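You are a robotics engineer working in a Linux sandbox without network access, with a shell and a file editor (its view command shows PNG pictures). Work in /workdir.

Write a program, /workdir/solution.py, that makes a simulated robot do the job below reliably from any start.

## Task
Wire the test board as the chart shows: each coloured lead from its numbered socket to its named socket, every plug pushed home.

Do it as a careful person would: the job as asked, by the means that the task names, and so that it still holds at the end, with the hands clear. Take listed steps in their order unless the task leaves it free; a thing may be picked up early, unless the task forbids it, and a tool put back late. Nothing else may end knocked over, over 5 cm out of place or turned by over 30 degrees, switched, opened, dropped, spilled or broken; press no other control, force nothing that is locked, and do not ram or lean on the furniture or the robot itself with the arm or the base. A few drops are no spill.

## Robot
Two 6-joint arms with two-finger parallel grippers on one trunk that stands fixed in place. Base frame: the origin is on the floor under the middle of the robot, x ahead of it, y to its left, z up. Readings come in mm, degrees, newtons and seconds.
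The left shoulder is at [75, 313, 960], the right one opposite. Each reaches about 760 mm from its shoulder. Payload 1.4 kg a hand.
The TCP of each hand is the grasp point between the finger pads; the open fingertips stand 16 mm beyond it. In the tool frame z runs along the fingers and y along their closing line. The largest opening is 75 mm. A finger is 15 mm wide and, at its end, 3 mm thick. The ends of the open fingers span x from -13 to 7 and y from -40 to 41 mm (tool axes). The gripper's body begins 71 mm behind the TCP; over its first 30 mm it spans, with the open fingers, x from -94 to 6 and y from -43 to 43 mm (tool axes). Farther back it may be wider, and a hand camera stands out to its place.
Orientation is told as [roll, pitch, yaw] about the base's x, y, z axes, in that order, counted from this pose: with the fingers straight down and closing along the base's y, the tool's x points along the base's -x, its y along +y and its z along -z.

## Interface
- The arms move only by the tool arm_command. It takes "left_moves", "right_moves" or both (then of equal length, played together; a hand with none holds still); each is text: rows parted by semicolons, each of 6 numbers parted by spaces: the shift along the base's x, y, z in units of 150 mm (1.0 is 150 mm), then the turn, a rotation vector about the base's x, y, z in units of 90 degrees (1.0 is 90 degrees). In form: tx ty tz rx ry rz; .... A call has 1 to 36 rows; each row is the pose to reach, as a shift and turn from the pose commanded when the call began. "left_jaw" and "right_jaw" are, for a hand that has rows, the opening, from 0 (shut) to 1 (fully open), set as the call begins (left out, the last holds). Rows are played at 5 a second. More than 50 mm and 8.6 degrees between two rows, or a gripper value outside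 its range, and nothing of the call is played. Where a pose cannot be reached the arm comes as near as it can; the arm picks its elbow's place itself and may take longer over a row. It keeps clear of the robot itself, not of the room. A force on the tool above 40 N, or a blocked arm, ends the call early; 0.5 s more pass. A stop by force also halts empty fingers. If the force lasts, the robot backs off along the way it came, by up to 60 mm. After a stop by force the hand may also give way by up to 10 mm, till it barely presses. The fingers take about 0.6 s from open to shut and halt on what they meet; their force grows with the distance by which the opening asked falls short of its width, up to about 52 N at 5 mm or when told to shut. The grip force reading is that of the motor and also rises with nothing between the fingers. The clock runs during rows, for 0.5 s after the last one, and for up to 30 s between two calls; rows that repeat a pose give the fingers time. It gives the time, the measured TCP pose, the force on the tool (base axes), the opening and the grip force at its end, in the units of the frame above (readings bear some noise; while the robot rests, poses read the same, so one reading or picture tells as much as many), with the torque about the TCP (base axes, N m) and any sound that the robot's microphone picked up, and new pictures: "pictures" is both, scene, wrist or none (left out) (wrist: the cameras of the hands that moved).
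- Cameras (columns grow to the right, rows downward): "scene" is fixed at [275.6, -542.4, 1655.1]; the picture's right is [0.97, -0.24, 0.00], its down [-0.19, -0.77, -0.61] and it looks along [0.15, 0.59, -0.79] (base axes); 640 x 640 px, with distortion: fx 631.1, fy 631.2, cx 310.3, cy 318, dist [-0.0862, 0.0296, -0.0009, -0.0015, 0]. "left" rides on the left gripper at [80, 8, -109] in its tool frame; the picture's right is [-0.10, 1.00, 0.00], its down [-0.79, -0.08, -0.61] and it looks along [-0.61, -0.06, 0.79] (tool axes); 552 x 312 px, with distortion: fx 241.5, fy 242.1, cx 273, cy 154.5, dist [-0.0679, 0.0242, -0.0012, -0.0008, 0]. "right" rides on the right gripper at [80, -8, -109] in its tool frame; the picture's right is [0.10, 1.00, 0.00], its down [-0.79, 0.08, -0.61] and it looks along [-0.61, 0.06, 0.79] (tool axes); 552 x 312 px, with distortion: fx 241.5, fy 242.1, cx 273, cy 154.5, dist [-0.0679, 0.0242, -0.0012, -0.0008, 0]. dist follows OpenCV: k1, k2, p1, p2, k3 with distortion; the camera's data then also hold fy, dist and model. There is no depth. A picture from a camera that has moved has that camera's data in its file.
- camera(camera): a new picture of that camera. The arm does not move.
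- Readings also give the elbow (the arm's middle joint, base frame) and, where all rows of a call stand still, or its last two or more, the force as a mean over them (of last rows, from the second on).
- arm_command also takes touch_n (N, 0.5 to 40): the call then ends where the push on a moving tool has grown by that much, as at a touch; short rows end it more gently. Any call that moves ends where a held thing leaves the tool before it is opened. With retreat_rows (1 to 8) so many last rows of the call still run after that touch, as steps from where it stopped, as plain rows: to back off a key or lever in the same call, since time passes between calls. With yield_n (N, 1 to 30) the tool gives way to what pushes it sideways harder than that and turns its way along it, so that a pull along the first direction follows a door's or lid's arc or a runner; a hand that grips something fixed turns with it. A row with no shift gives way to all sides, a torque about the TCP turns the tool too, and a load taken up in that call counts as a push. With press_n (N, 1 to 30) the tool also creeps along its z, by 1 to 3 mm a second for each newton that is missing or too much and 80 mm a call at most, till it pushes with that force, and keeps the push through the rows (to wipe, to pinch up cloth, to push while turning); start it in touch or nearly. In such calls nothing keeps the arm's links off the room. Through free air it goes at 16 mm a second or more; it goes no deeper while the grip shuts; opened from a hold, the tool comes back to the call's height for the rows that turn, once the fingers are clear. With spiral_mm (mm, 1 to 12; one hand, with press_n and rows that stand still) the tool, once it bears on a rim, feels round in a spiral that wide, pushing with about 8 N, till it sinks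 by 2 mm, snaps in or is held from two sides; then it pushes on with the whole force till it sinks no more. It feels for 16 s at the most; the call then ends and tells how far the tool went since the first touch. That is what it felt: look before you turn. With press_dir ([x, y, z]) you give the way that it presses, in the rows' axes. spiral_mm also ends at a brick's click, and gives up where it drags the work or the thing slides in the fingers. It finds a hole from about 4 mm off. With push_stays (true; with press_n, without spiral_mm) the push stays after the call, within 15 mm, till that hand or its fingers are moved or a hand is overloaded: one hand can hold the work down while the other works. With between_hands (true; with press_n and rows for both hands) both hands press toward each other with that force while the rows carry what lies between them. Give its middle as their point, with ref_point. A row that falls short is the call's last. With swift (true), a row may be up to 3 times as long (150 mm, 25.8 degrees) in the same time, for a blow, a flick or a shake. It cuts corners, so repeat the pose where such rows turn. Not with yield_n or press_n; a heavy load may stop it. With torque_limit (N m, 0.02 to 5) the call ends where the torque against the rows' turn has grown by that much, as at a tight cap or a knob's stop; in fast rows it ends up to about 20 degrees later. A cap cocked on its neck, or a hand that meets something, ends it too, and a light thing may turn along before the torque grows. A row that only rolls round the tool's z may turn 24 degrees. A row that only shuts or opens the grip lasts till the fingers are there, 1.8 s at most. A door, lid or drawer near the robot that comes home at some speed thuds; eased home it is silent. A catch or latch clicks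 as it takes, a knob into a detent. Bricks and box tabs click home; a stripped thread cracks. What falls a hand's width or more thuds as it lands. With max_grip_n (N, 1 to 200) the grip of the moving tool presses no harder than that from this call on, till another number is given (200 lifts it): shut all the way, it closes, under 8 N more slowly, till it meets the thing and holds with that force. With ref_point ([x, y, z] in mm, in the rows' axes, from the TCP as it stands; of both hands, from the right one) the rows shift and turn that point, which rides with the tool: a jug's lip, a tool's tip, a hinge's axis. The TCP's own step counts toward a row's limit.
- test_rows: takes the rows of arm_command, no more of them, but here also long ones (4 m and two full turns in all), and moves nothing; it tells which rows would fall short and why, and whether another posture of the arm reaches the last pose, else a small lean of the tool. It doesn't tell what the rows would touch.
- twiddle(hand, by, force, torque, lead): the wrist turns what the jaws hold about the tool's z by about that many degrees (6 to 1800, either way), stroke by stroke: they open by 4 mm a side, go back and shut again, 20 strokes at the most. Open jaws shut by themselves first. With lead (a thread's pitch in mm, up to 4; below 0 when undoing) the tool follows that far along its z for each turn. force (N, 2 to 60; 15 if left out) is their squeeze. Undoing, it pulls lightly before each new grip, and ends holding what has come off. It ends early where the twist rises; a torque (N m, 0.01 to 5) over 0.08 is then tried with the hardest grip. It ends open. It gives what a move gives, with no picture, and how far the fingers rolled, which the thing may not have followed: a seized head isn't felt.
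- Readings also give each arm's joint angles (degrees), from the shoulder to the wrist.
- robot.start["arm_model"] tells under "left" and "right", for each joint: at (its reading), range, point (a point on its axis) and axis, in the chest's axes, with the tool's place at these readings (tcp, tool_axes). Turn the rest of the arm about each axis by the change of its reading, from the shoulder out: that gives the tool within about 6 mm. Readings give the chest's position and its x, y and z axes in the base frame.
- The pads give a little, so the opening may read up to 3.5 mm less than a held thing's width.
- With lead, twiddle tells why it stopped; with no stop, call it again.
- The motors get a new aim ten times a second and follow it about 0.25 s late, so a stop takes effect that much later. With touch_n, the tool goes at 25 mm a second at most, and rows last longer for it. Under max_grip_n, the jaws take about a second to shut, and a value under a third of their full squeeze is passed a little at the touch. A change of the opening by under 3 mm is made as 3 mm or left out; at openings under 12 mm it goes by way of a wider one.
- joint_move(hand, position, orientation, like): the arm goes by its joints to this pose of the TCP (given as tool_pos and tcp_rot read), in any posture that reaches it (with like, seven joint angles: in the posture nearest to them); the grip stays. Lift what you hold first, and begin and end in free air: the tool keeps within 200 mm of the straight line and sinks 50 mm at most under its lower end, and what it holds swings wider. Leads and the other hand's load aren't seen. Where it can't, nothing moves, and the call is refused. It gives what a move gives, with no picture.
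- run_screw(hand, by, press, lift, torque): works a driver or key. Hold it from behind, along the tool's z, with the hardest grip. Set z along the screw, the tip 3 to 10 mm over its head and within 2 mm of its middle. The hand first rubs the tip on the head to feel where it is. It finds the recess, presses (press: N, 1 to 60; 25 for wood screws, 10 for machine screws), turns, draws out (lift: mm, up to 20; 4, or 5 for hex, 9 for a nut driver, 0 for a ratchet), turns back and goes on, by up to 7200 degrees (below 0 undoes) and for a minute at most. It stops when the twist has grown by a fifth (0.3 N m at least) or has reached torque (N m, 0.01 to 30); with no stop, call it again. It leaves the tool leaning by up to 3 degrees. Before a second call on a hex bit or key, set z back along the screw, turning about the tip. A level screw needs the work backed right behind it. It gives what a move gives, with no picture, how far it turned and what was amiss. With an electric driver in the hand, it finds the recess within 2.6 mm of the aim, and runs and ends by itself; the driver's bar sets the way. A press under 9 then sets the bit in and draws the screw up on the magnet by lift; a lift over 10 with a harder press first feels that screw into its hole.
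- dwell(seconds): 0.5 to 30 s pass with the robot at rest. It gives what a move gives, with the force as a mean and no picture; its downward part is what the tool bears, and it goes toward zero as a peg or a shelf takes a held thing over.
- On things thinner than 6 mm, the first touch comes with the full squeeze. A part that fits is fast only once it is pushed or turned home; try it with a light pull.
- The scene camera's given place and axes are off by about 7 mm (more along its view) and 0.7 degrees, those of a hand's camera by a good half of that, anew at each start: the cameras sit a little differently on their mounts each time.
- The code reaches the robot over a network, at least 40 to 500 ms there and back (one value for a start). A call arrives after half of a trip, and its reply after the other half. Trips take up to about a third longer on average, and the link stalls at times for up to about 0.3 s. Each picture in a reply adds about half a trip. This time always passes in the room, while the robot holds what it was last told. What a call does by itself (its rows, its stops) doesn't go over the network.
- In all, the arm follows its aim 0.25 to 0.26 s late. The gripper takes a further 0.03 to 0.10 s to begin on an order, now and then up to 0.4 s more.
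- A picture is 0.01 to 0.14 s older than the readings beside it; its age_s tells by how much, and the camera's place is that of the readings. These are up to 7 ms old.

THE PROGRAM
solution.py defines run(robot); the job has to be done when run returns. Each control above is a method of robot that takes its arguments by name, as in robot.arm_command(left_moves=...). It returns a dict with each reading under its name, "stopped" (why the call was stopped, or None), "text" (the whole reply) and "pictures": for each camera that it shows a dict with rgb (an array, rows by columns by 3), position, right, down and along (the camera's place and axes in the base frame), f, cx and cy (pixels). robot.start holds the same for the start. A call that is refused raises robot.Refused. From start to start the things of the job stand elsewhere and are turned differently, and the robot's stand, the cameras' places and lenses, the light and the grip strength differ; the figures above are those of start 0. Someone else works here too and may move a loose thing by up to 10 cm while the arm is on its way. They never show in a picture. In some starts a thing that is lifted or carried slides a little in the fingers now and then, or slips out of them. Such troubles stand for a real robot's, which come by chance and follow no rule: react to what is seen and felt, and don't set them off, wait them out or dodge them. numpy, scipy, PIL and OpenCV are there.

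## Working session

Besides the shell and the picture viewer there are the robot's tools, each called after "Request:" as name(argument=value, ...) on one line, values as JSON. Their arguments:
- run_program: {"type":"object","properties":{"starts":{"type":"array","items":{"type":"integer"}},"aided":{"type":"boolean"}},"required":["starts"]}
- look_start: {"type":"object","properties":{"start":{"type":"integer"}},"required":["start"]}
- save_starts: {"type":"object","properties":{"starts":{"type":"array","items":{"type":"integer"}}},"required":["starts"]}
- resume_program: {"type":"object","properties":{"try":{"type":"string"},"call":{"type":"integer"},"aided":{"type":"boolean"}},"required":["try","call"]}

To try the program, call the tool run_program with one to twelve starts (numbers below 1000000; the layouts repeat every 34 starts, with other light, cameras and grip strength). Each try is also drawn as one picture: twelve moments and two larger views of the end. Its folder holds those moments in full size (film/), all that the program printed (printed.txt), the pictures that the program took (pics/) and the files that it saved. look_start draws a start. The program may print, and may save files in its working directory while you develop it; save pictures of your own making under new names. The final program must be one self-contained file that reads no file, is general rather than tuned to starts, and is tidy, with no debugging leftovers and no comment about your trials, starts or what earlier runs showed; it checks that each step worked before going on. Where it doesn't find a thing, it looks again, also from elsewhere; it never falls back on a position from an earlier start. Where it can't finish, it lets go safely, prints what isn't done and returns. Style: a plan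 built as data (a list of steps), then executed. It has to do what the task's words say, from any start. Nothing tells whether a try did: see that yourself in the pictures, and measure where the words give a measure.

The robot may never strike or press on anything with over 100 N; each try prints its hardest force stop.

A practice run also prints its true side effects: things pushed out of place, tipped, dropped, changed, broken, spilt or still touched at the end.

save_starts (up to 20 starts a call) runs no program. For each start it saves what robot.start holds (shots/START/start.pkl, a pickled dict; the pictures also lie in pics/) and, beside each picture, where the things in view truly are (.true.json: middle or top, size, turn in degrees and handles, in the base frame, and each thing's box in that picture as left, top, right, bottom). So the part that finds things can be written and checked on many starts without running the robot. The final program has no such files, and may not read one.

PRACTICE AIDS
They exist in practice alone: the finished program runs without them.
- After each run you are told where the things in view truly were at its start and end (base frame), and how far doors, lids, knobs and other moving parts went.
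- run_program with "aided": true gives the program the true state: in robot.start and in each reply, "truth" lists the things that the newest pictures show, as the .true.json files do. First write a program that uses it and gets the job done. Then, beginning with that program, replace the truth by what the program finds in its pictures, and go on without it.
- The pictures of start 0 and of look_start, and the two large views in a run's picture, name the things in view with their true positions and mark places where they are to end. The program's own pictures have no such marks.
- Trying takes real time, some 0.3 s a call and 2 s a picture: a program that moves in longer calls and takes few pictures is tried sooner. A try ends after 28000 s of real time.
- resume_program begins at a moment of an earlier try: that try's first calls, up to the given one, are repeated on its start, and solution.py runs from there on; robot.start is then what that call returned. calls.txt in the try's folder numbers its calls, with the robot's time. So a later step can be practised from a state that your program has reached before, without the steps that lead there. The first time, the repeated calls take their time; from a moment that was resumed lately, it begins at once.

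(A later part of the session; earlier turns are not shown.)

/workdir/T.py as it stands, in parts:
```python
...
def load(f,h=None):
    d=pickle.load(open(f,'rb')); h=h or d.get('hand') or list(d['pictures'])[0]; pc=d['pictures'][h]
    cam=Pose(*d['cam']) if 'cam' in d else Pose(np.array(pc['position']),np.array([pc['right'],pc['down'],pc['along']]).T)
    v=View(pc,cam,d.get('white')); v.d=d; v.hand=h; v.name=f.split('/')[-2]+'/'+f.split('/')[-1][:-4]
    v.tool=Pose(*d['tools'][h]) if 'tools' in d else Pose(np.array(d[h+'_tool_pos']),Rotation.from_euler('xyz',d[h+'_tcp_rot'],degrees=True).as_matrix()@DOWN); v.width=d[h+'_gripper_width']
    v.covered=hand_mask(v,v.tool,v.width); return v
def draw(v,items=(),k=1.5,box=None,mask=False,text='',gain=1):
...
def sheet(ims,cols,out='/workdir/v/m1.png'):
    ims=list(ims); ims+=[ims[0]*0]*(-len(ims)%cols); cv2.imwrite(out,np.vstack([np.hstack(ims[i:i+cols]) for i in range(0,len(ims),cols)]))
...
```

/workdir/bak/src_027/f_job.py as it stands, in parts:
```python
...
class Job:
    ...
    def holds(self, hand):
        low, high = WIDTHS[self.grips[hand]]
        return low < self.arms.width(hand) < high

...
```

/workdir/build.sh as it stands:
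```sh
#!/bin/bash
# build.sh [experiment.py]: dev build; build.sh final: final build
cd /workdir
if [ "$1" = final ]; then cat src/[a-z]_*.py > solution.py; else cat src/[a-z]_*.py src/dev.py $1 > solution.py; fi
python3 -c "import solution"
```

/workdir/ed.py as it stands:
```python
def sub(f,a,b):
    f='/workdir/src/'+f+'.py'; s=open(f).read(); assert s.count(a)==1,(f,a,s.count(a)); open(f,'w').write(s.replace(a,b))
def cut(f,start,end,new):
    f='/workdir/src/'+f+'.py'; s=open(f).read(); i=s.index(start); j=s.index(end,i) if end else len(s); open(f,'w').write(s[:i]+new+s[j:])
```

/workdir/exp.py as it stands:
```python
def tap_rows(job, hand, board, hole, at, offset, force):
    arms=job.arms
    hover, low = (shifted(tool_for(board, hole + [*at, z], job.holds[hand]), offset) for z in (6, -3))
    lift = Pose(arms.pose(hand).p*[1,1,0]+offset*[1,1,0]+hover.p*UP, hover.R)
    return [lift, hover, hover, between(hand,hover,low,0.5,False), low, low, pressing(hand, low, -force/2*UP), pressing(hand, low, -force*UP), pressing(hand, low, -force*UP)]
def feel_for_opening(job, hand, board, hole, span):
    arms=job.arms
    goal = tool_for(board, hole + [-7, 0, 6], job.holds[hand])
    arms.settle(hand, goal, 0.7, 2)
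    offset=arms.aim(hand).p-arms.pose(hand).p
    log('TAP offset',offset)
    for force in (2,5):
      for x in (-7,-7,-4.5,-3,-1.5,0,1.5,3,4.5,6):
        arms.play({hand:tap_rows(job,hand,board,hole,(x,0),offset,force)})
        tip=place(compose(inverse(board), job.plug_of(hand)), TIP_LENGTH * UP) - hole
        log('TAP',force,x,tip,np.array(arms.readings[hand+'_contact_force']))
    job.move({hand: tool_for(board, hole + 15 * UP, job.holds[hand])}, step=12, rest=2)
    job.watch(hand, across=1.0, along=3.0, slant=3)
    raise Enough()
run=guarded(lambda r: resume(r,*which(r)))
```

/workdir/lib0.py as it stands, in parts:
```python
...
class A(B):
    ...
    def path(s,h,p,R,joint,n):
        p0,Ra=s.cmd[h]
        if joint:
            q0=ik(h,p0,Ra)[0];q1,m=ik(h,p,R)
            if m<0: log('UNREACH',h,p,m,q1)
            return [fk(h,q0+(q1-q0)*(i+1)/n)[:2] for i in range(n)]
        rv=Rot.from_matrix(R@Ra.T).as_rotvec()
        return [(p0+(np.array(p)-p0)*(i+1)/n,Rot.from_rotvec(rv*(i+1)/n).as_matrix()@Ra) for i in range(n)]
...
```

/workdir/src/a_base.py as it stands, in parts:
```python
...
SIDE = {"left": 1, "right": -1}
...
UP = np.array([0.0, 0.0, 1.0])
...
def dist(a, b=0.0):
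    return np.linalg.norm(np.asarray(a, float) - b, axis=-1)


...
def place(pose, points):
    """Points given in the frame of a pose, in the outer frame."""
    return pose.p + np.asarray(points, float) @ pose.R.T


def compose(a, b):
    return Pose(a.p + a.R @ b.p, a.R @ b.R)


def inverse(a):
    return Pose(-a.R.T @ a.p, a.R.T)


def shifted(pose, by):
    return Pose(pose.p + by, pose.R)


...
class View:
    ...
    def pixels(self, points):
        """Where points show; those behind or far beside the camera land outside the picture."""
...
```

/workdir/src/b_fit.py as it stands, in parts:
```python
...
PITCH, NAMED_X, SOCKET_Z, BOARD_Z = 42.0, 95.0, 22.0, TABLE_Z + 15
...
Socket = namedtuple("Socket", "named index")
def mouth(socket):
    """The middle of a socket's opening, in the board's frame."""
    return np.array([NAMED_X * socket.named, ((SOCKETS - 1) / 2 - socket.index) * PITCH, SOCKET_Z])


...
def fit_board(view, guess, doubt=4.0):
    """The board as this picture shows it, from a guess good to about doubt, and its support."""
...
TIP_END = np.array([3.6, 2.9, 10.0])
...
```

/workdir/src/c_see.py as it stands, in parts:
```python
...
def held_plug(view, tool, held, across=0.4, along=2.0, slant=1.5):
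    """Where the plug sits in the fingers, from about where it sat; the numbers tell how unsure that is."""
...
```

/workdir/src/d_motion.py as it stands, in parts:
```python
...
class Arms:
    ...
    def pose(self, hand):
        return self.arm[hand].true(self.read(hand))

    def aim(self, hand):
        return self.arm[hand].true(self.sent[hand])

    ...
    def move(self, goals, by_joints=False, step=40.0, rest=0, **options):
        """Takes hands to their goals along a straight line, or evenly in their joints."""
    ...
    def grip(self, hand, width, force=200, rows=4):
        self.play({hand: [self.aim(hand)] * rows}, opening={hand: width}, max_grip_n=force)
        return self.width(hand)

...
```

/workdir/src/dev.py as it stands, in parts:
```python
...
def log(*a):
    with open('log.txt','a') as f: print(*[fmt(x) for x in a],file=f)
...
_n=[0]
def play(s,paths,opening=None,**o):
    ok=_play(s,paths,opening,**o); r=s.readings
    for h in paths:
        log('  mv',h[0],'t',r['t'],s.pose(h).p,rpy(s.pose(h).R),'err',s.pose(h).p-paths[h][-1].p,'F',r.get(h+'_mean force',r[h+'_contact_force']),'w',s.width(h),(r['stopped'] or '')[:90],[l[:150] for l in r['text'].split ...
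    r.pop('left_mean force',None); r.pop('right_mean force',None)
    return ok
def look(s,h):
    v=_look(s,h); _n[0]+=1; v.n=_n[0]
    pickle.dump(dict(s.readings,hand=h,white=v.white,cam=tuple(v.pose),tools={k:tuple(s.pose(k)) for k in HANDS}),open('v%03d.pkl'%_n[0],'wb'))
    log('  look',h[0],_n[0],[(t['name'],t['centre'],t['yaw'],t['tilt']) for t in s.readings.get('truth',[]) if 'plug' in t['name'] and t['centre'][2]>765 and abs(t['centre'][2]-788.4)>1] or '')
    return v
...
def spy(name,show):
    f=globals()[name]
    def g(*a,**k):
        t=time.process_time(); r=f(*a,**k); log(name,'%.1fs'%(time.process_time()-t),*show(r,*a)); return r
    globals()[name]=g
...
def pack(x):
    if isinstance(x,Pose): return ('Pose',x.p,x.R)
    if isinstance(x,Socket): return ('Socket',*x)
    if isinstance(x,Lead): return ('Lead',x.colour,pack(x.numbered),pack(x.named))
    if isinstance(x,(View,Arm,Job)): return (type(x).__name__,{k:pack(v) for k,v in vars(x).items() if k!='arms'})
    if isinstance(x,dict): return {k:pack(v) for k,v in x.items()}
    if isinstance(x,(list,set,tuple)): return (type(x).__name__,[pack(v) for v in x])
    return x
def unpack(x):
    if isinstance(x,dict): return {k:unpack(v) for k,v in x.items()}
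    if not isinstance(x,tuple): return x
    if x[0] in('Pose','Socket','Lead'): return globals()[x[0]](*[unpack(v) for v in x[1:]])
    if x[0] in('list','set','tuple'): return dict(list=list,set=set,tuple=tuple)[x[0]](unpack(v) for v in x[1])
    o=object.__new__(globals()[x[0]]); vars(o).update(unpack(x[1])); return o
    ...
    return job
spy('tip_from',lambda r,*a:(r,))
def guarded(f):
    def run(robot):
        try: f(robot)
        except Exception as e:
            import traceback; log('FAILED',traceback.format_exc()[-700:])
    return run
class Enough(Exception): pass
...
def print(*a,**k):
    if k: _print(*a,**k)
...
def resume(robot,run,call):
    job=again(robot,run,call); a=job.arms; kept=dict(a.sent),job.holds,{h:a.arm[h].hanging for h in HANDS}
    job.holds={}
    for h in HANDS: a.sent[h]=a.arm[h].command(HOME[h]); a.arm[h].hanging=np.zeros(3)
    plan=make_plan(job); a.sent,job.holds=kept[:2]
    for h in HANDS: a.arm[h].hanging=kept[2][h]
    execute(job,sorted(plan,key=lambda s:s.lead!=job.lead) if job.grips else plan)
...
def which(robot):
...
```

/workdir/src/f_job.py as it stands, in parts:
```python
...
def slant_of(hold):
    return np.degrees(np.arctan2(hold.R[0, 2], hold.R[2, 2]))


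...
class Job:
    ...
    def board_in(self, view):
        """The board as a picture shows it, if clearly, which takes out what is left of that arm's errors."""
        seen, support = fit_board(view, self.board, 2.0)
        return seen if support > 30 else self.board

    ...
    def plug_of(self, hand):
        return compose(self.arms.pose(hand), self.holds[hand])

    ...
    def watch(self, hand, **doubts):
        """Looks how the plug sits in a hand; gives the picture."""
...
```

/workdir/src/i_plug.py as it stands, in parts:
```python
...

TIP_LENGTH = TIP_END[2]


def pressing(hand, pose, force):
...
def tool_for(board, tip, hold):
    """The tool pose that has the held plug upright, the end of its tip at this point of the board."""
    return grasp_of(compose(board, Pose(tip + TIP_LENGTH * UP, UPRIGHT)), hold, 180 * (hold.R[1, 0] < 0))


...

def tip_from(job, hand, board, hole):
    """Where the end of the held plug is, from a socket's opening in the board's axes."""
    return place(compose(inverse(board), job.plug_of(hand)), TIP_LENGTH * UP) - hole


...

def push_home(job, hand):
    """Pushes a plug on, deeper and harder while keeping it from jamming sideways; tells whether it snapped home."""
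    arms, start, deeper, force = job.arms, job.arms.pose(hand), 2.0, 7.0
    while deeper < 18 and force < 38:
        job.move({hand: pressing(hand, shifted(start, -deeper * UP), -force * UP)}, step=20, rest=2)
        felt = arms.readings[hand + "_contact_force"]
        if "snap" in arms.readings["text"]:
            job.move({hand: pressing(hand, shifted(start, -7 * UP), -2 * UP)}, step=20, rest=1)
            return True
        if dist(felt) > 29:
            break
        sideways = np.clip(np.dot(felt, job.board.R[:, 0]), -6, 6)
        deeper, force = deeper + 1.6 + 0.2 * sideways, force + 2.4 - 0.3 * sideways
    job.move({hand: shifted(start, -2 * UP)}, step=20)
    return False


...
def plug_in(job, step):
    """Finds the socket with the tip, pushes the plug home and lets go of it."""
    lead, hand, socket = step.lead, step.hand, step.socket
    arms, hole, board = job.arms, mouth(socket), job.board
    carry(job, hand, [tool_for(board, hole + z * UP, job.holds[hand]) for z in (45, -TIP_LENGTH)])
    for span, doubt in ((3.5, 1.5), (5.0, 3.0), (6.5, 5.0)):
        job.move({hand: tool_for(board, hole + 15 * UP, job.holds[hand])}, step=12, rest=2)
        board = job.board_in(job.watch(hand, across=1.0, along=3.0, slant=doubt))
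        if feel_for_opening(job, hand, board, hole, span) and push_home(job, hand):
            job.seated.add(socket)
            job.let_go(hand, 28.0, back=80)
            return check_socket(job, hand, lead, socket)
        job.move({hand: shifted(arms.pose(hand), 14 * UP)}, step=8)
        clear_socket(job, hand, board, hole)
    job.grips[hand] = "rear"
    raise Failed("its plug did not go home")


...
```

Request:
resume_program(try="031_start13", call=103, aided=true)

```text
start 13: the program ran to its end; ended at 218 s after 0 calls; force stops 0; side effects: tb green lead a is still touched; tb green lead b is still touched; tb green lead is still touched; picture: runs/033_start13/film.png
truly, at the start (base frame, mm): red lead middle [438.0, -314.0, 743.0]; red plug middle [398.0, -221.0, 747.0], turned 11.0 degrees; red plug middle [439.0, -213.0, 747.0], turned 11.0 degrees; green lead middle [489.0, 401.0, 743.0]; green plug middle [468.0, 302.0, 747.0], turned -180.0 degrees; green plug middle [510.0, 302.0, 747.0], turned -180.0 degrees; blue lead middle [524.0, -342.0, 743.0]; blue plug middle [504.0, -244.0, 747.0], turned 0.0 degrees; blue plug middle [546.0, -244.0, 747.0], turned 0.0 degrees; orange lead middle [306.0, 326.0, 743.0]; orange plug middle [287.0, 227.0, 747.0], turned -179.0 degrees; orange plug middle [329.0, 228.0, 747.0], turned -179.0 degrees; purple lead middle [702.0, 392.0, 743.0]; purple plug middle [632.0, 320.0, 747.0], turned 148.0 degrees; purple plug middle [667.0, 297.0, 747.0], turned 148.0 degrees; brown lead middle [601.0, -258.0, 743.0]
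truly, at the end (base frame, mm): red lead middle [438.0, -314.0, 743.0]; red plug middle [398.0, -221.0, 747.0], turned 11.0 degrees; red plug middle [439.0, -213.0, 747.0], turned 11.0 degrees; green lead middle [423.0, 26.0, 1125.0]; green plug middle [376.0, -11.0, 1008.0], turned -3.0 degrees; green plug middle [430.0, 103.0, 1198.0], turned 133.0 degrees; blue lead middle [524.0, -342.0, 743.0]; blue plug middle [504.0, -244.0, 747.0], turned 0.0 degrees; blue plug middle [546.0, -244.0, 747.0], turned 0.0 degrees; orange lead middle [306.0, 326.0, 743.0]; orange plug middle [287.0, 227.0, 747.0], turned -179.0 degrees; orange plug middle [329.0, 228.0, 747.0], turned -179.0 degrees; purple lead middle [702.0, 392.0, 743.0]; purple plug middle [632.0, 320.0, 747.0], turned 148.0 degrees; purple plug middle [667.0, 297.0, 747.0], turned 148.0 degrees; brown lead middle [601.0, -258.0, 743.0]
```

```bash
cd /workdir; cat runs/032_start4/log.txt | cut -c1-300 | tail; cat runs/033_start13/log.txt | cut -c1-300 | tail -5
```

```text
    try: f(robot)
         ~^^^^^^^
  File "solution.py", line 2060, in <lambda>
    run=guarded(lambda r: resume(r,*which(r)))
                                    ~~~~~^^^
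  File "solution.py", line 2035, in which
    if abs(float(m[2])-robot.start['t'])<0.06:
                 ~^^^
TypeError: 'NoneType' object is not subscriptable

  File "solution.py", line 2035, in which
    if abs(float(m[2])-robot.start['t'])<0.06:
                 ~^^^
TypeError: 'NoneType' object is not subscriptable
```

```bash
cd /workdir; sed -i "s/if abs(float(m\[2\])-robot.start\['t'\])<0.06:/if m and abs(float(m[2])-robot.start['t'])<0.06:/" src/dev.py; ./build.sh exp.py; grep KEEP runs/031_start4/log.txt | sed -n 4,5p
```

```text
KEEP catch green left call 84 real 21:38:23 t 211.4 {'left': 'neck'}
KEEP plug_in green left call 100 real 21:39:00 t 244.3 {'left': 'neck', 'right': 'front'}
```

Request:
resume_program(try="031_start4", call=100)

```text
start 4: the program ran to its end; ended at 315 s after 28 calls; force stops 0; side effects: tb green lead a is still touched; tb green lead b is still touched; picture: runs/034_start4/film.png
truly, at the start (base frame, mm): red lead middle [316.0, -214.0, 743.0]; red plug middle [287.0, -117.0, 747.0], turned 4.0 degrees; red plug middle [329.0, -114.0, 747.0], turned 4.0 degrees; green lead middle [388.0, 521.0, 743.0]; green plug middle [373.0, 421.0, 747.0], turned -178.0 degrees; green plug middle [415.0, 425.0, 747.0], turned -176.0 degrees; blue lead middle [486.0, -224.0, 743.0]; blue plug middle [459.0, -127.0, 747.0], turned 4.0 degrees; blue plug middle [501.0, -124.0, 747.0], turned 4.0 degrees; orange lead middle [218.0, 534.0, 743.0]; orange plug middle [204.0, 434.0, 747.0], turned -176.0 degrees; orange plug middle [246.0, 437.0, 747.0], turned -176.0 degrees; purple lead middle [467.0, 499.0, 743.0]; purple plug middle [504.0, 404.0, 747.0], turned -146.0 degrees; purple plug middle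 [538.0, 428.0, 747.0], turned -147.0 degrees; brown lead middle [385.0, -177.0, 743.0]
truly, at the end (base frame, mm): green lead middle [435.0, 231.0, 909.0]; green plug middle [385.0, 174.0, 988.0], turned 17.0 degrees; green plug middle [421.0, 307.0, 813.0], turned 90.0 degrees; blue lead middle [486.0, -224.0, 743.0]; blue plug middle [501.0, -124.0, 747.0], turned 4.0 degrees; orange lead middle [218.0, 534.0, 743.0]; orange plug middle [204.0, 434.0, 747.0], turned -176.0 degrees; orange plug middle [246.0, 437.0, 747.0], turned -176.0 degrees; purple lead middle [467.0, 499.0, 743.0]; purple plug middle [504.0, 404.0, 747.0], turned -146.0 degrees; purple plug middle [538.0, 428.0, 747.0], turned -147.0 degrees; white lead middle [325.0, 493.0, 743.0]; white plug middle [291.0, 399.0, 747.0], turned 172.0 degrees; white plug middle [332.0, 393.0, 747.0], turned 172.0 degrees; wiring chart middle [701.0, 232.0, 873.0], turned -93.0 degrees; amber bulb middle [409.0, 743.0, 774.0], turned -90.0 degrees
```

```bash
cd /workdir; grep -E "^TAP|held|RESUME" runs/034_start4/log.txt | sed -E 's/, / /g' | cut -c1-150
```

```text
RESUME (np.float64(2.1341469339256616) '031_start4' 100)
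held_plug 0.0s 47.84 [7.9 0.5 27.4] slant 35.07 lean 0.74 centre [415.3 315.0 813.3]
TAP offset [1.1 -0.0 -0.7]
TAP 2 -7 [-3.5 0.8 -0.9] [-5.6 -0.5 13.0]
TAP 2 -7 [-3.3 0.1 -1.0] [-3.2 -0.6 10.2]
TAP 2 -4.5 [-2.2 0.6 -1.4] [-4.9 -1.1 8.7]
TAP 2 -3 [-1.4 -0.3 -1.8] [-1.3 -0.6 10.2]
TAP 2 -1.5 [-0.8 -0.1 -2.1] [-2.1 -0.1 9.9]
TAP 2 0 [0.4 -0.3 -2.2] [-3.5 0.0 6.9]
TAP 2 1.5 [2.2 0.0 -2.7] [-3.6 0.1 8.5]
TAP 2 3 [4.2 -0.3 -2.8] [-0.9 -0.3 6.4]
TAP 2 4.5 [4.4 -0.7 -3.1] [-2.4 0.2 6.1]
TAP 2 6 [7.6 -0.5 -3.2] [0.1 0.3 -0.2]
TAP 5 -7 [-18.7 -0.7 -10.4] [-2.5 0.3 -0.1]
TAP 5 -7 [-20.0 -0.4 -10.2] [0.7 0.5 0.6]
TAP 5 -4.5 [-15.5 -1.3 -9.0] [-0.4 0.2 1.0]
TAP 5 -3 [-2.9 0.6 -3.8] [-2.8 0.3 6.2]
TAP 5 -1.5 [-1.9 -0.8 -3.7] [0.4 0.4 8.7]
TAP 5 0 [-1.2 -1.4 -3.9] [-3.1 -0.8 6.7]
TAP 5 1.5 [1.2 -1.1 -3.7] [-0.6 -0.4 5.3]
TAP 5 3 [2.0 -1.0 -3.5] [-1.7 0.9 3.0]
TAP 5 4.5 [3.7 -1.0 -3.6] [-1.0 0.2 3.4]
TAP 5 6 [5.3 -1.0 -4.0] [-3.3 -0.6 6.2]
held_plug 0.0s 36.06 [7.8 -0.2 26.9] slant 43.67 lean 8.58 centre [416.7 315.8 811.8]
```

```bash
cd /workdir; cat > exp.py <<'EOF'
def feel_for_opening(job, hand, board, hole, span):
    arms=job.arms
    def at(x,y,z): return tool_for(board, hole + [x,y,z], job.holds[hand])
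    def tip(*a):
        t=place(compose(inverse(board), job.plug_of(hand)), TIP_LENGTH * UP) - hole
        log('TAP',*a,t,np.array(arms.readings[hand+'_contact_force'])); return t
    def down(x,y,z):
        here=arms.aim(hand)
        arms.play({hand:[shifted(here,(at(x,y,14).p-here.p)*UP),at(x,y,15),at(x,y,15)]+[at(x,y,h) for h in np.linspace(12,z,4)]+[at(x,y,z)]})
    for x in (0,1,2,0):
        down(x,0,3); tip('air',x)
    down(0,6,3); tip('side')
    for z in (2,1,0,-1,-2,-3,-4):
        arms.play({hand:[at(0,6,z)]*2}); tip('side',z)
        if z in (2,0,-2,-4): arms.look(hand); log('TAP look',_n[0])
    for x in (-4,-2.5,-1,0.5,2,3.5,5):
        down(x,0,3); tip('over',x)
        arms.play({hand:[at(x,0,z) for z in (1,-1,-3,-3)]}); tip('  in',x); arms.look(hand)
    job.move({hand: tool_for(board, hole + 15 * UP, job.holds[hand])}, step=12, rest=2)
    job.watch(hand, across=1.0, along=3.0, slant=3)
    pickle.dump(pack([board,job.holds[hand],hole]),open('tap.pkl','wb'))
    raise Enough()
run=guarded(lambda r: resume(r,*which(r)))
EOF
./build.sh exp.py
```

```text
(no output)
```

Request:
resume_program(try="031_start4", call=100, aided=true)

```text
start 4: the program ran to its end; ended at 315 s after 43 calls; force stops 0; side effects: tb green lead a is still touched; tb green lead b is still touched; tb green lead is still touched; picture: runs/035_start4/film.png
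truly, at the start (base frame, mm): red lead middle [316.0, -214.0, 743.0]; red plug middle [287.0, -117.0, 747.0], turned 4.0 degrees; red plug middle [329.0, -114.0, 747.0], turned 4.0 degrees; green lead middle [388.0, 521.0, 743.0]; green plug middle [373.0, 421.0, 747.0], turned -178.0 degrees; green plug middle [415.0, 425.0, 747.0], turned -176.0 degrees; blue lead middle [486.0, -224.0, 743.0]; blue plug middle [459.0, -127.0, 747.0], turned 4.0 degrees; blue plug middle [501.0, -124.0, 747.0], turned 4.0 degrees; orange lead middle [218.0, 534.0, 743.0]; orange plug middle [204.0, 434.0, 747.0], turned -176.0 degrees; orange plug middle [246.0, 437.0, 747.0], turned -176.0 degrees; purple lead middle [467.0, 499.0, 743.0]; purple plug middle [504.0, 404.0, 747.0], turned -146.0 degrees; purple plug middle [538.0, 428.0, 747.0], turned -147.0 degrees; brown lead middle [385.0, -177.0, 743.0]
truly, at the end (base frame, mm): green lead middle [440.0, 238.0, 913.0]; green plug middle [386.0, 174.0, 989.0], turned 17.0 degrees; green plug middle [424.0, 307.0, 811.0], turned 91.0 degrees; blue lead middle [486.0, -224.0, 743.0]; blue plug middle [501.0, -124.0, 747.0], turned 4.0 degrees; orange lead middle [218.0, 534.0, 743.0]; orange plug middle [204.0, 434.0, 747.0], turned -176.0 degrees; orange plug middle [246.0, 437.0, 747.0], turned -176.0 degrees; purple lead middle [467.0, 499.0, 743.0]; purple plug middle [504.0, 404.0, 747.0], turned -146.0 degrees; purple plug middle [538.0, 428.0, 747.0], turned -147.0 degrees; white lead middle [325.0, 493.0, 743.0]; white plug middle [291.0, 399.0, 747.0], turned 172.0 degrees; white plug middle [332.0, 393.0, 747.0], turned 172.0 degrees; wiring chart middle [701.0, 232.0, 873.0], turned -93.0 degrees; amber bulb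 middle [409.0, 743.0, 774.0], turned -90.0 degrees
```

```bash
cd /workdir; grep -E "^TAP|held|RESUME|look" runs/035_start4/log.txt | sed -E 's/, / /g; s/\(.green plug. \[38[^)]*\)//' | cut -c1-110
```

```text
RESUME (np.float64(2.1341469339256616) '034_start4' 100)
  look l 35 [ ('green plug' [427.0 304.0 813.0] 90.0 1)]
held_plug 0.1s 47.62 [7.8 0.5 27.7] slant 34.75 lean 0.69 centre [415.9 314.9 813.1]
TAP air 0 [-1.5 -0.4 3.0] [-1.1 -0.4 1.9]
TAP air 1 [-0.2 0.4 3.5] [-0.7 0.4 1.6]
TAP air 2 [0.8 0.3 3.0] [-0.1 -1.0 1.7]
TAP air 0 [-1.2 0.2 3.6] [-0.5 0.0 2.0]
TAP side [-1.0 6.1 3.5] [-0.4 -0.7 1.4]
TAP side 2 [-1.6 5.8 2.3] [-1.1 0.1 0.9]
  look l 36 [ ('green plug' [424.0 314.0 800.0] 91.0 1)]
TAP look 36
TAP side 1 [-1.1 6.0 1.6] [-0.1 -1.0 1.2]
TAP side 0 [-2.0 6.2 0.4] [-3.8 -1.1 1.1]
  look l 37 [ ('green plug' [423.0 314.0 798.0] 91.0 1)]
TAP look 37
TAP side -1 [-1.9 6.2 0.0] [-2.2 -1.0 5.8]
TAP side -2 [-2.1 6.3 -0.6] [-4.0 0.0 10.4]
  look l 38 [ ('green plug' [424.0 314.0 798.0] 91.0 1)]
TAP look 38
TAP side -3 [-1.6 6.4 -0.8] [-5.8 -0.3 12.0]
TAP side -4 [-0.2 6.1 -0.9] [-6.1 -1.2 13.0]
  look l 39 [ ('green plug' [425.0 314.0 798.0] 91.0 4)]
TAP look 39
TAP over -4 [-5.5 -0.8 2.6] [0.6 0.7 1.1]
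TAP   in -4 [-4.7 -0.8 -0.9] [-5.1 1.1 11.8]
  look l 40 [ ('green plug' [420.0 308.0 798.0] 91.0 6)]
TAP over -2.5 [-2.8 -0.3 3.9] [-0.8 0.1 2.1]
TAP   in -2.5 [-2.2 -0.3 -0.7] [-2.9 0.3 8.4]
  look l 41 [ ('green plug' [423.0 308.0 797.0] 91.0 6)]
TAP over -1 [-2.2 -0.8 3.1] [0.4 -0.3 1.5]
TAP   in -1 [-2.1 -1.3 -0.9] [-1.4 0.4 7.1]
  look l 42 [ ('green plug' [423.0 307.0 797.0] 91.0 6)]
TAP over 0.5 [-0.3 -0.2 3.0] [-0.4 -0.6 1.4]
TAP   in 0.5 [0.8 -0.8 -1.9] [-1.3 0.9 4.3]
  look l 43 [ ('green plug' [425.0 307.0 796.0] 91.0 4)]
TAP over 2 [0.8 -1.8 3.2] [-1.0 0.4 1.6]
TAP   in 2 [0.8 -1.4 -1.9] [-0.4 0.6 4.7]
  look l 44 [ ('green plug' [426.0 307.0 796.0] 91.0 5)]
TAP over 3.5 [2.6 -1.3 3.1] [1.2 0.6 1.3]
TAP   in 3.5 [2.8 -0.1 -1.0] [-3.8 -0.1 11.2]
  look l 45 [ ('green plug' [428.0 307.0 797.0] 91.0 5)]
TAP over 5 [4.7 -0.4 3.6] [-0.1 -0.2 2.5]
TAP   in 5 [4.3 -0.8 -0.6] [-4.3 -0.2 12.0]
  look l 46 [ ('green plug' [429.0 307.0 798.0] 91.0 6)]
  look l 47 [ ('green plug' [424.0 307.0 811.0] 91.0 6)]
held_plug 0.0s 49.46 [8.1 0.2 28.1] slant 38.36 lean 4.96 centre [414.6 316.4 810.8]
```

```bash
cd /workdir; cat T.py | head -40; cat > touch_test.py <<'EOF'
from T import *
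import sys
run=sys.argv[1]
board,hold,hole=unpack(pickle.load(open('runs/%s/tap.pkl'%run,'rb')))
ims=[]
for n in map(int,sys.argv[2:]):
    v=load(run,n)
    tool=v.tools[v.hand] if hasattr(v,'tools') else None
    b,s=fit_board(v,board,2.0)
    p=held_plug(v,tool,hold,1.0,3.0,3.0)
    plug=compose(tool,p.pose)
    tip=place(compose(inverse(b),plug),TIP_LENGTH*UP)-hole
    eye=place(inverse(b),v.pose.p)-hole
    way=tip-eye
    on=tip-way*tip[2]/way[2]
    print(n,int(s),int(p.support),tip.round(1),'on',on.round(1),'slant',round(slant_of(p.pose),1),'alpha',round(np.degrees(np.arctan2(-way[2],way[0])),1))
EOF
python3 touch_test.py 035_start4 35 36 37 38 39 40 41 42 43 44 45 46 47
```

```text
# offline helpers
import glob,pickle,time,sys,os
exec(''.join(open(f).read() for f in sorted(glob.glob('/workdir/src/[a-z]_*.py'))))
np.set_printoptions(precision=1,suppress=True,linewidth=170)
def rpy(R): return Rotation.from_matrix(R@DOWN).as_euler('xyz',degrees=True)
def load(f,h=None):
    d=pickle.load(open(f,'rb')); h=h or d.get('hand') or list(d['pictures'])[0]; pc=d['pictures'][h]
    cam=Pose(*d['cam']) if 'cam' in d else Pose(np.array(pc['position']),np.array([pc['right'],pc['down'],pc['along']]).T)
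    v=View(pc,cam,d.get('white')); v.d=d; v.hand=h; v.name=f.split('/')[-2]+'/'+f.split('/')[-1][:-4]
    v.tool=Pose(*d['tools'][h]) if 'tools' in d else Pose(np.array(d[h+'_tool_pos']),Rotation.from_euler('xyz',d[h+'_tcp_rot'],degrees=True).as_matrix()@DOWN); v.width=d[h+'_gripper_width']
    v.covered=hand_mask(v,v.tool,v.width); return v
def draw(v,items=(),k=1.5,box=None,mask=False,text='',gain=1):
    im=np.clip(v.rgb[...,::-1]*gain,0,255).astype(np.uint8)
    x0,y0,x1,y1=box or (0,0,552,312)
    im=cv2.copyMakeBorder(im,200,200,200,200,0)[y0+200:y1+200,x0+200:x1+200]
    im=cv2.resize(im,None,fx=k,fy=k,interpolation=cv2.INTER_CUBIC)
    def P(u): return tuple(int(round(a)) for a in (np.array(u)-[x0,y0]+.5)*k-.5)
    if mask:
        for c in cv2.findContours(v.covered,cv2.RETR_LIST,cv2.CHAIN_APPROX_SIMPLE)[0]: cv2.polylines(im,[np.array([P(u[0]) for u in c])],True,(0,255,255))
    for it in items:
        if isinstance(it,tuple) and len(it)==2 and callable(it[0]):
            m,ps=it; e=m((ps.R.T@(v.pose.p-ps.p))[None]); pts=e.points[0] if e.points.ndim==3 else e.points
            for u in v.pixels(place(ps,pts[e.weight[0]>.2])): cv2.circle(im,P(u),1,(255,0,255) if m is board_model else (0,255,0),-1)
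        else:
            for u in v.pixels(np.atleast_2d(it)): cv2.circle(im,P(u),3,(255,255,0),1)
    im=np.ascontiguousarray(im[::-1,::-1]); cv2.putText(im,v.name+' '+text,(2,12),0,.42,(255,0,255),1); return im
def sheet(ims,cols,out='/workdir/v/m1.png'):
    ims=list(ims); ims+=[ims[0]*0]*(-len(ims)%cols); cv2.imwrite(out,np.vstack([np.hstack(ims[i:i+cols]) for i in range(0,len(ims),cols)]))
def board_of(run): return Pose(*pickle.load(open(f'runs/{run}/state.pkl','rb'))[0])
def whites(run):
    W={}
    for h,n in(('left',6),('right',12)):
        v=load(f'runs/{run}/v{n-2:03d}.pkl'); W[h]=np.median(label_white(v,fit_board(v,board_of(run),6)[0]),0)
    return W
def whites(run):
    b=board_of(run); V=[load(f'runs/{run}/v{n:03d}.pkl') for n in (3,4,5,6,9,10,11,12)]
    return {h:np.median(np.concatenate([label_white(v,fit_board(v,b,6)[0]) for v in V if v.hand==h]),0) for h in HANDS}
exec(open('/workdir/src/dev.py').read().split('def pack(x)')[1].join(['def pack(x)','']).split('_calls=')[0])
class Fake:
    def __init__(s,d): s.start=dTraceback (most recent call last):
  File "/workdir/touch_test.py", line 7, in <module>
    v=load(run,n)
  File "/workdir/T.py", line 7, in load
    d=pickle.load(open(f,'rb')); h=h or d.get('hand') or list(d['pictures'])[0]; pc=d['pictures'][h]
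                  ~~~~^^^^^^^^
FileNotFoundError: [Errno 2] No such file or directory: '035_start4'
```

```bash
cd /workdir; sed -i "s/v=load(run,n)/v=load('runs\/%s\/v%03d.pkl'%(run,n))/; s/tool=v.tools.*/tool=v.tool/" touch_test.py; cat >> touch_test.py <<'EOF'
    u=v.pixels(place(b,hole)).astype(int); ims.append(draw(v,[],4,(u[0]-32,u[1]-18,u[0]+32,u[1]+46)))
sheet(ims,5)
EOF
python3 touch_test.py 035_start4 35 36 37 38 39 40 41 42 43 44 45 46 47
```

```text
35 195 49 [ 2.2 -2.7 15. ] on [31.2 -4.1  0. ] slant 37.1 alpha 27.3
36 148 42 [-1.3  6.5  1.8] on [1.7 6.4 0. ] slant 37.3 alpha 30.2
37 163 45 [-2.   6.6 -0.1] on [-2.1  6.6  0. ] slant 36.9 alpha 29.8
38 178 49 [-1.9  6.7 -0.3] on [-2.3  6.7  0. ] slant 37.3 alpha 30.2
39 146 49 [-1.   6.7 -0.3] on [-1.5  6.7  0. ] slant 39.7 alpha 29.8
40 175 46 [-5.4  0.8 -0.5] on [-6.2  0.9 -0. ] slant 39.2 alpha 29.6
41 168 46 [-3.   0.8 -0.6] on [-4.   0.9  0. ] slant 39.3 alpha 29.2
42 174 52 [-2.7 -0.1 -0.7] on [-3.9 -0.   0. ] slant 39.5 alpha 29.5
43 159 50 [ 1.1 -0.1 -2. ] on [-2.6  0.1  0. ] slant 36.9 alpha 29.0
44 175 52 [ 0.9 -0.4 -1.9] on [-2.4 -0.3  0. ] slant 36.8 alpha 29.7
45 150 49 [ 2.3 -0.3 -0.4] on [ 1.7 -0.3  0. ] slant 39.4 alpha 28.4
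46 167 51 [ 3.7 -0.3 -0.5] on [ 2.8 -0.3  0. ] slant 39.1 alpha 29.4
47 203 48 [-2.6 -0.3 13.1] on [20.  -1.4  0. ] slant 41.2 alpha 30.1
```

View /workdir/v/m1.png

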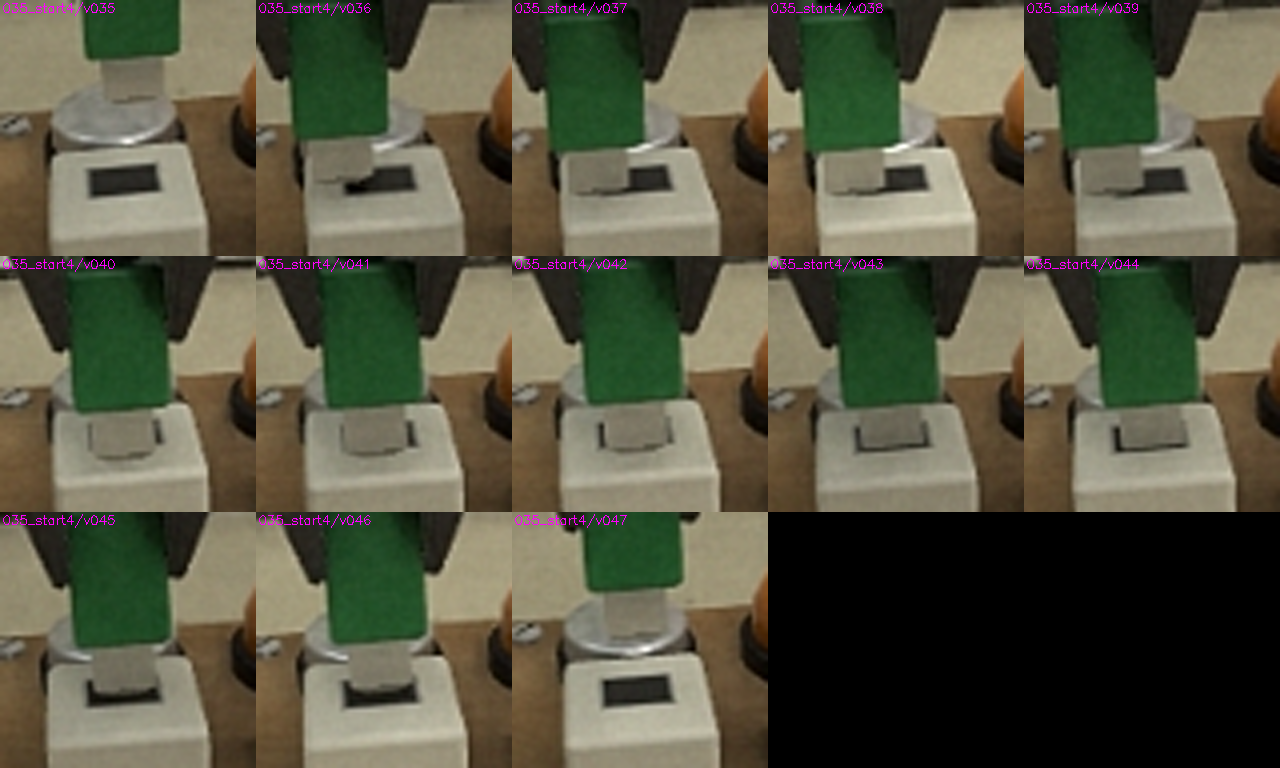

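```bash
cd /workdir; cp -r src bak/src_035; cat ed.py; cat > /tmp/e.py <<'EOF'
import sys; sys.path.insert(0,'/workdir')
from ed import *
cut('i_plug','def tip_from(','def push_home(','''def lower(job, hand, board, point, heights):
    """Lowers the tip on a point of the board, step by step; gives the height at which it bears, or None.

    It always comes the same way, so that the joints' friction puts it off by the same amount.
    """
    def at(height):
        return tool_for(board, point + height * UP, job.holds[hand])

    arms = job.arms
    way = [at(height) for height in (15, 15, *np.linspace(12, heights[0], 4), heights[0])]
    arms.play({hand: [shifted(arms.aim(hand), (way[0].p - arms.aim(hand).p) * UP)] + way})
    free = arms.readings[hand + "_contact_force"][2]
    for height in heights[1:]:
        job.move({hand: at(height)}, rest=1)
        if arms.readings[hand + "_contact_force"][2] > free + 3:
            return height
    return None


def footing(job, hand):
    """Where on the board the tip stands. The picture gives the line of sight, the touch gives the rest."""
    view = job.watch(hand)
    frame = inverse(job.board_in(view))
    eye, tip = place(frame, [view.pose.p, place(job.plug_of(hand), TIP_LENGTH * UP)])
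    return eye + (tip - eye) * (SOCKET_Z - 0.3 - eye[2]) / (tip[2] - eye[2])


def feel_for_opening(job, hand, board, hole):
    """Sets the tip down beside an opening to learn where it is, then taps for the opening; tells whether it has sunk in."""
    hold, beside = job.holds[hand], hole + [0, 5 * SIDE[hand], 0]
    level = lower(job, hand, board, beside, np.arange(5, -6, -STEP_DOWN))
    if level is None:
        return False
    miss = (footing(job, hand) - beside) * [1, 1, 0]
    job.holds[hand] = hold
    heights = level + np.r_[3.5, STEP_DOWN * np.arange(1, -3, -1)]
    return dist(miss) < 9 and any(lower(job, hand, board, hole - miss + [x, 0, 0], heights) is None for x in (0, 1.4, -1.4, 2.8, -2.8))


''')
sub('i_plug','TIP_LENGTH = TIP_END[2]\n','TIP_LENGTH = TIP_END[2]\nSTEP_DOWN = 0.7\n')
sub('i_plug','for span, doubt in ((3.5, 1.5), (5.0, 3.0), (6.5, 5.0)):','for doubt in (1.5, 3.0, 5.0):')
sub('i_plug','feel_for_opening(job, hand, board, hole, span) and','feel_for_opening(job, hand, board, hole) and')
sub('dev',"spy('tip_from',lambda r,*a:(r,))","""spy('lower',lambda r,job,hand,board,point,h:('at',point-mouth(min((Socket(a,b) for a in (0,1) for b in range(8)),key=lambda s:dist(mouth(s),point))),'bears',r))
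spy('footing',lambda r,*a:(r-mouth(min((Socket(a,b) for a in (0,1) for b in range(8)),key=lambda s:dist(mouth(s),r))),))
spy('push_home',lambda r,*a:(r,))""")
EOF
python3 /tmp/e.py; cat > I <<'EOF'
#!/bin/bash
# I run call [n]: compact log of an insertion
./K $1 $2 999 'mv|lower|footing|held|push_home|clear_s|seen_in|STEPF' 260 | python3 -c "
import sys,re
buf=[]
for l in sys.stdin:
    l=l.strip()
    m=re.match(r'mv . \[(\S+) (\S+) (\S+)\].* F \[(\S+) (\S+) (\S+)\] w (\S+)(.*)',l)
    if m: buf.append('%s(%.0f %.0f)%s'%(m[3],float(m[4]),float(m[6]),m[8][:40])); w=m[7]; continue
    if l.startswith('held'): l=re.sub(r' centre.*','',l)+' w '+w
    print(l, ' '.join(buf[-(12 if l.startswith('push') else 2):]) if l.startswith(('lower','push')) else ''); buf=[]
" | head -${3:-40}
EOF
cat > exp.py <<'EOF'
_carry=carry
def carry(job,hand,poses):
    _carry(job,hand,poses); job.watch(hand); job.arms.grip(hand,0,200,5)
_pi=plug_in
def plug_in(job,step):
    _pi(job,step); raise Enough()
run=guarded(lambda r: resume(r,*which(r)))
EOF
./build.sh exp.py
```

```text
def sub(f,a,b):
    f='/workdir/src/'+f+'.py'; s=open(f).read(); assert s.count(a)==1,(f,a,s.count(a)); open(f,'w').write(s.replace(a,b))
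def cut(f,start,end,new):
    f='/workdir/src/'+f+'.py'; s=open(f).read(); i=s.index(start); j=s.index(end,i) if end else len(s); open(f,'w').write(s[:i]+new+s[j:])
```

Request:
resume_program(try="031_start4", call=100)

```text
start 4: the program ran to its end; ended at 307 s after 38 calls; force stops 0; side effects: tb green lead a is still touched; picture: runs/036_start4/film.png
truly, at the start (base frame, mm): red lead middle [316.0, -214.0, 743.0]; red plug middle [287.0, -117.0, 747.0], turned 4.0 degrees; red plug middle [329.0, -114.0, 747.0], turned 4.0 degrees; green lead middle [388.0, 521.0, 743.0]; green plug middle [373.0, 421.0, 747.0], turned -178.0 degrees; green plug middle [415.0, 425.0, 747.0], turned -176.0 degrees; blue lead middle [486.0, -224.0, 743.0]; blue plug middle [459.0, -127.0, 747.0], turned 4.0 degrees; blue plug middle [501.0, -124.0, 747.0], turned 4.0 degrees; orange lead middle [218.0, 534.0, 743.0]; orange plug middle [204.0, 434.0, 747.0], turned -176.0 degrees; orange plug middle [246.0, 437.0, 747.0], turned -176.0 degrees; purple lead middle [467.0, 499.0, 743.0]; purple plug middle [504.0, 404.0, 747.0], turned -146.0 degrees; purple plug middle [538.0, 428.0, 747.0], turned -147.0 degrees; brown lead middle [385.0, -177.0, 743.0]
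truly, at the end (base frame, mm): green lead middle [431.0, 235.0, 904.0]; green plug middle [385.0, 174.0, 990.0], turned 17.0 degrees; green plug middle [424.0, 307.0, 788.0], turned 90.0 degrees; blue lead middle [486.0, -224.0, 743.0]; blue plug middle [501.0, -124.0, 747.0], turned 4.0 degrees; orange lead middle [218.0, 534.0, 743.0]; orange plug middle [204.0, 434.0, 747.0], turned -176.0 degrees; orange plug middle [246.0, 437.0, 747.0], turned -176.0 degrees; purple lead middle [467.0, 499.0, 743.0]; purple plug middle [504.0, 404.0, 747.0], turned -146.0 degrees; purple plug middle [538.0, 428.0, 747.0], turned -147.0 degrees; brown lead middle [385.0, -177.0, 743.0]; white lead middle [325.0, 493.0, 743.0]; white plug middle [291.0, 399.0, 747.0], turned 172.0 degrees; white plug middle [332.0, 393.0, 747.0], turned 172.0 degrees; yellow plug middle [182.0, -68.0, 747.0], turned 15.0 degrees
```

```bash
cd /workdir; ./I 036_start4 100
```

```text
held_plug 48.06 [8.4 0.6 26.4] slant 34.49 lean 1.05 w 12.9 
held_plug 47.98 [7.8 0.6 27.4] slant 34.61 lean 0.57 w 15 
lower at [0 5 0] bears -0.6 813.7(-0 2) 813.4(-4 7)
held_plug 51.63 [7.9 0.6 27.7] slant 35.5 lean 1.14 w 15 
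footing [-0.5 5.5 -0.3] 
lower at [0.5 -0.5 0] bears -2.0 812.1(-2 5) 812.1(-1 5)
lower at [1.9 -0.5 0] bears -0.6 813.7(-0 3) 813.4(-2 6)
lower at [-0.9 -0.5 0] bears None 812.7(-1 3) 812.3(-2 4)
push_home True 810.1(-3 11) 807.5(-0 9) 806(1 12) 803.7(1 11) 801.3(3 11)  [heard: snap] 805.3(8 -8)
seen_in green True 0 0.57 
```

```bash
cd /workdir; cat > /tmp/e.py <<'EOF'
import sys; sys.path.insert(0,'/workdir')
from ed import *
sub('i_plug','shifted(start, -7 * UP), -2 * UP)','shifted(start, -8.3 * UP), -2 * UP)')
sub('i_plug','    for doubt in (1.5, 3.0, 5.0):','    arms.grip(hand, 0.0)\n    for doubt in (1.5, 3.0, 5.0):')
EOF
python3 /tmp/e.py; for s in 0 13 30 4; do ./S 031_start$s; done; ./K 031_start0 231 8; ./K 031_start13 207 14
```

```text
green(l): pick@44 give@63 take@77 catc@91 plug@107!plug_in<its plug did n> leav@216 take@219 catc@231!best<no pose with r> catc@242!best<no pose with r> pick@261

green(l): pick@44 give@62 take@75 catc@87 plug@103!plug_in<its plug did n> leav@192 take@195 catc@207!find_hanging<the hanging pl> catc@217!find_hanging<the hanging pl> pick@235

green(l): pick@44 give@62 take@76 catc@89 plug@104!plug_in<its plug did n> leav@210 take@213 catc@224 plug@244!plug_in<its plug did n> pick@348 take@392 catc@405 plug@421 take@446 plug@459
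yellow(r): pick@517 give@534 take@546 catc@559 plug@575 take@596!check_grips<the plug has s> pull@617

green(l): pick@44 give@60 take@72 catc@84 plug@100!plug_in<its plug did n> leav@216 take@219 catc@231 plug@248 take@279 plug@291!plug_in<its plug did n> pull@399!grip_seated<its plug is no> pick@409
mv r [311 -72 1114.6] [-0.5 -75.1 50.2] err [0.4 -0.9 0.3] F [-0.33 0.74 -2.12] w 75
look r 44 [green [452 77 1220] 62 24 green [423 1 1324] 128 112]
hanging_plug exp [396.8 29.3 1105.8] 118.21 [460.8 84.3 1222.8]
look r 45 [green [452 77 1220] 62 24 green [423 1 1324] 128 112]
hanging_plug exp [396.8 29.3 1105.8] 114.74 [460.9 84.6 1222.6]
STEPFAIL catch green no pose with room enough was found [catch find_hanging face_hanging best]
mv r [311.6 -73.1 1115.8] [-0.4 -75.2 49.8] err [0.9 -2 1.5] F [0.49 0.84 0.43] w 34
mv r [280.6 -429.1 997.5] [0 -0.4 0.1] err [0.6 0.9 -2.5] F [-3.14 0.75 -2.41] w 34
mv l [420.3 18.9 1318.1] [110.1 10.9 -163.5] err [0.3 -1.1 -1.9] F [-3.08 0.91 -1.84] w 15.1
mv r [405 -84.7 1267.4] [-88.9 5.8 143.3] err [0.8 0.4 2.1] F [1.77 1.47 1.29] w 74.9
mv r [299.5 3.2 1017.3] [0.8 -75.1 13.6] err [0.6 0.4 0.9] F [-0.14 -3.04 -1.19] w 74.9
look r 42 [green [426 7 1328] 133 113 green [303 60 1113] -41 34]
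hanging_plug exp [397.6 27.6 1009.9] NONE
mv r [396 -104.9 1033.5] [-1.3 -74.6 90.3] err [0.4 -0.3 0.1] F [-2.36 0.9 -0.47] w 74.9
look r 43 [green [426 7 1328] 133 113 green [303 60 1113] -41 34]
hanging_plug exp [397.6 27.6 1024.9] NONE
mv r [310.3 -71.3 1112.9] [-0.5 -75.2 49.8] err [-0.8 1.2 -0.5] F [0.79 0.38 -1.84] w 74.9
look r 44 [green [426 7 1328] 133 113 green [303 60 1113] -41 34]
hanging_plug exp [397.6 27.6 1104.9] NONE
STEPFAIL catch green the hangingwas not found [catch find_hanging]
mv r [310.6 -71.9 1113.4] [-0.4 -75 49.6] err [-0.4 0.5 0] F [-0.16 -0.05 -0.97] w 34.3
mv r [282.3 -428.4 1002.2] [0.2 -0.3 0.1] err [2.3 1.6 2.2] F [-2.02 0.82 -1.41] w 34.3
```

```bash
cd /workdir; cat > /tmp/p.py <<'EOF'
import sys; sys.path.insert(0,'/workdir')
from T import *
sheet([draw(load('runs/031_start%d/v%03d.pkl'%(s,n)),[],1.0) for s,n in ((0,38),(0,44),(13,38),(13,44))],2)
EOF
python3 /tmp/p.py; grep -E "KEEP|look" runs/031_start13/log.txt | sed -n '/plug_in green left call 103/,/call 217/p' | cut -c1-150; ls runs/031_start13/film | head -20
```

```text
KEEP plug_in green left call 103 real 21:38:44 t 218.2 {'left': 'neck', 'right': 'front'}
  look l 35 [('green plug', [487.0, 63.0, 990.0], 21.0, 85), ('green plug', [524.0, 205.0, 812.0], 90.0, 1)]
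  look l 36 [('green plug', [487.0, 64.0, 989.0], 21.0, 85), ('green plug', [524.0, 207.0, 811.0], 90.0, 3)]
  look l 37 [('green plug', [487.0, 64.0, 989.0], 21.0, 85), ('green plug', [522.0, 206.0, 814.0], 90.0, 9)]
KEEP leave_to_helper green left call 192 real 21:40:56 t 326.6 {'left': 'rear', 'right': 'front'}
KEEP take_from_helper green left call 195 real 21:41:04 t 334.5 {'right': 'front'}
  look r 38 [('green plug', [403.0, 21.0, 1257.0], -160.0, 123), ('green plug', [387.0, 66.0, 1031.0], -119.0, 29)]
  look r 39 [('green plug', [423.0, 2.0, 1268.0], 145.0, 97), ('green plug', [302.0, 38.0, 1116.0], -24.0, 32)]
  look l 40 [('green plug', [423.0, 2.0, 1267.0], 145.0, 97), ('green plug', [301.0, 38.0, 1115.0], -24.0, 32)]
  look l 41 [('green plug', [429.0, -3.0, 1263.0], 135.0, 97), ('green plug', [291.0, 27.0, 1108.0], -24.0, 33)]
KEEP catch green left call 207 real 21:41:25 t 352.4 {'left': 'neck'}
  look r 42 [('green plug', [426.0, 7.0, 1328.0], 133.0, 113), ('green plug', [303.0, 60.0, 1113.0], -41.0, 34)]
  look r 43 [('green plug', [426.0, 7.0, 1328.0], 133.0, 113), ('green plug', [303.0, 60.0, 1113.0], -41.0, 34)]
  look r 44 [('green plug', [426.0, 7.0, 1328.0], 133.0, 113), ('green plug', [303.0, 60.0, 1113.0], -41.0, 34)]
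KEEP catch green left call 217 real 21:41:48 t 374.1 {'left': 'neck'}
00_0s.png
01_25s.png
02_47s.png
03_70s.png
04_89s.png
05_126s.png
06_155s.png
07_198s.png
08_233s.png
09_289s.png
10_341s.png
11_423s.png
```

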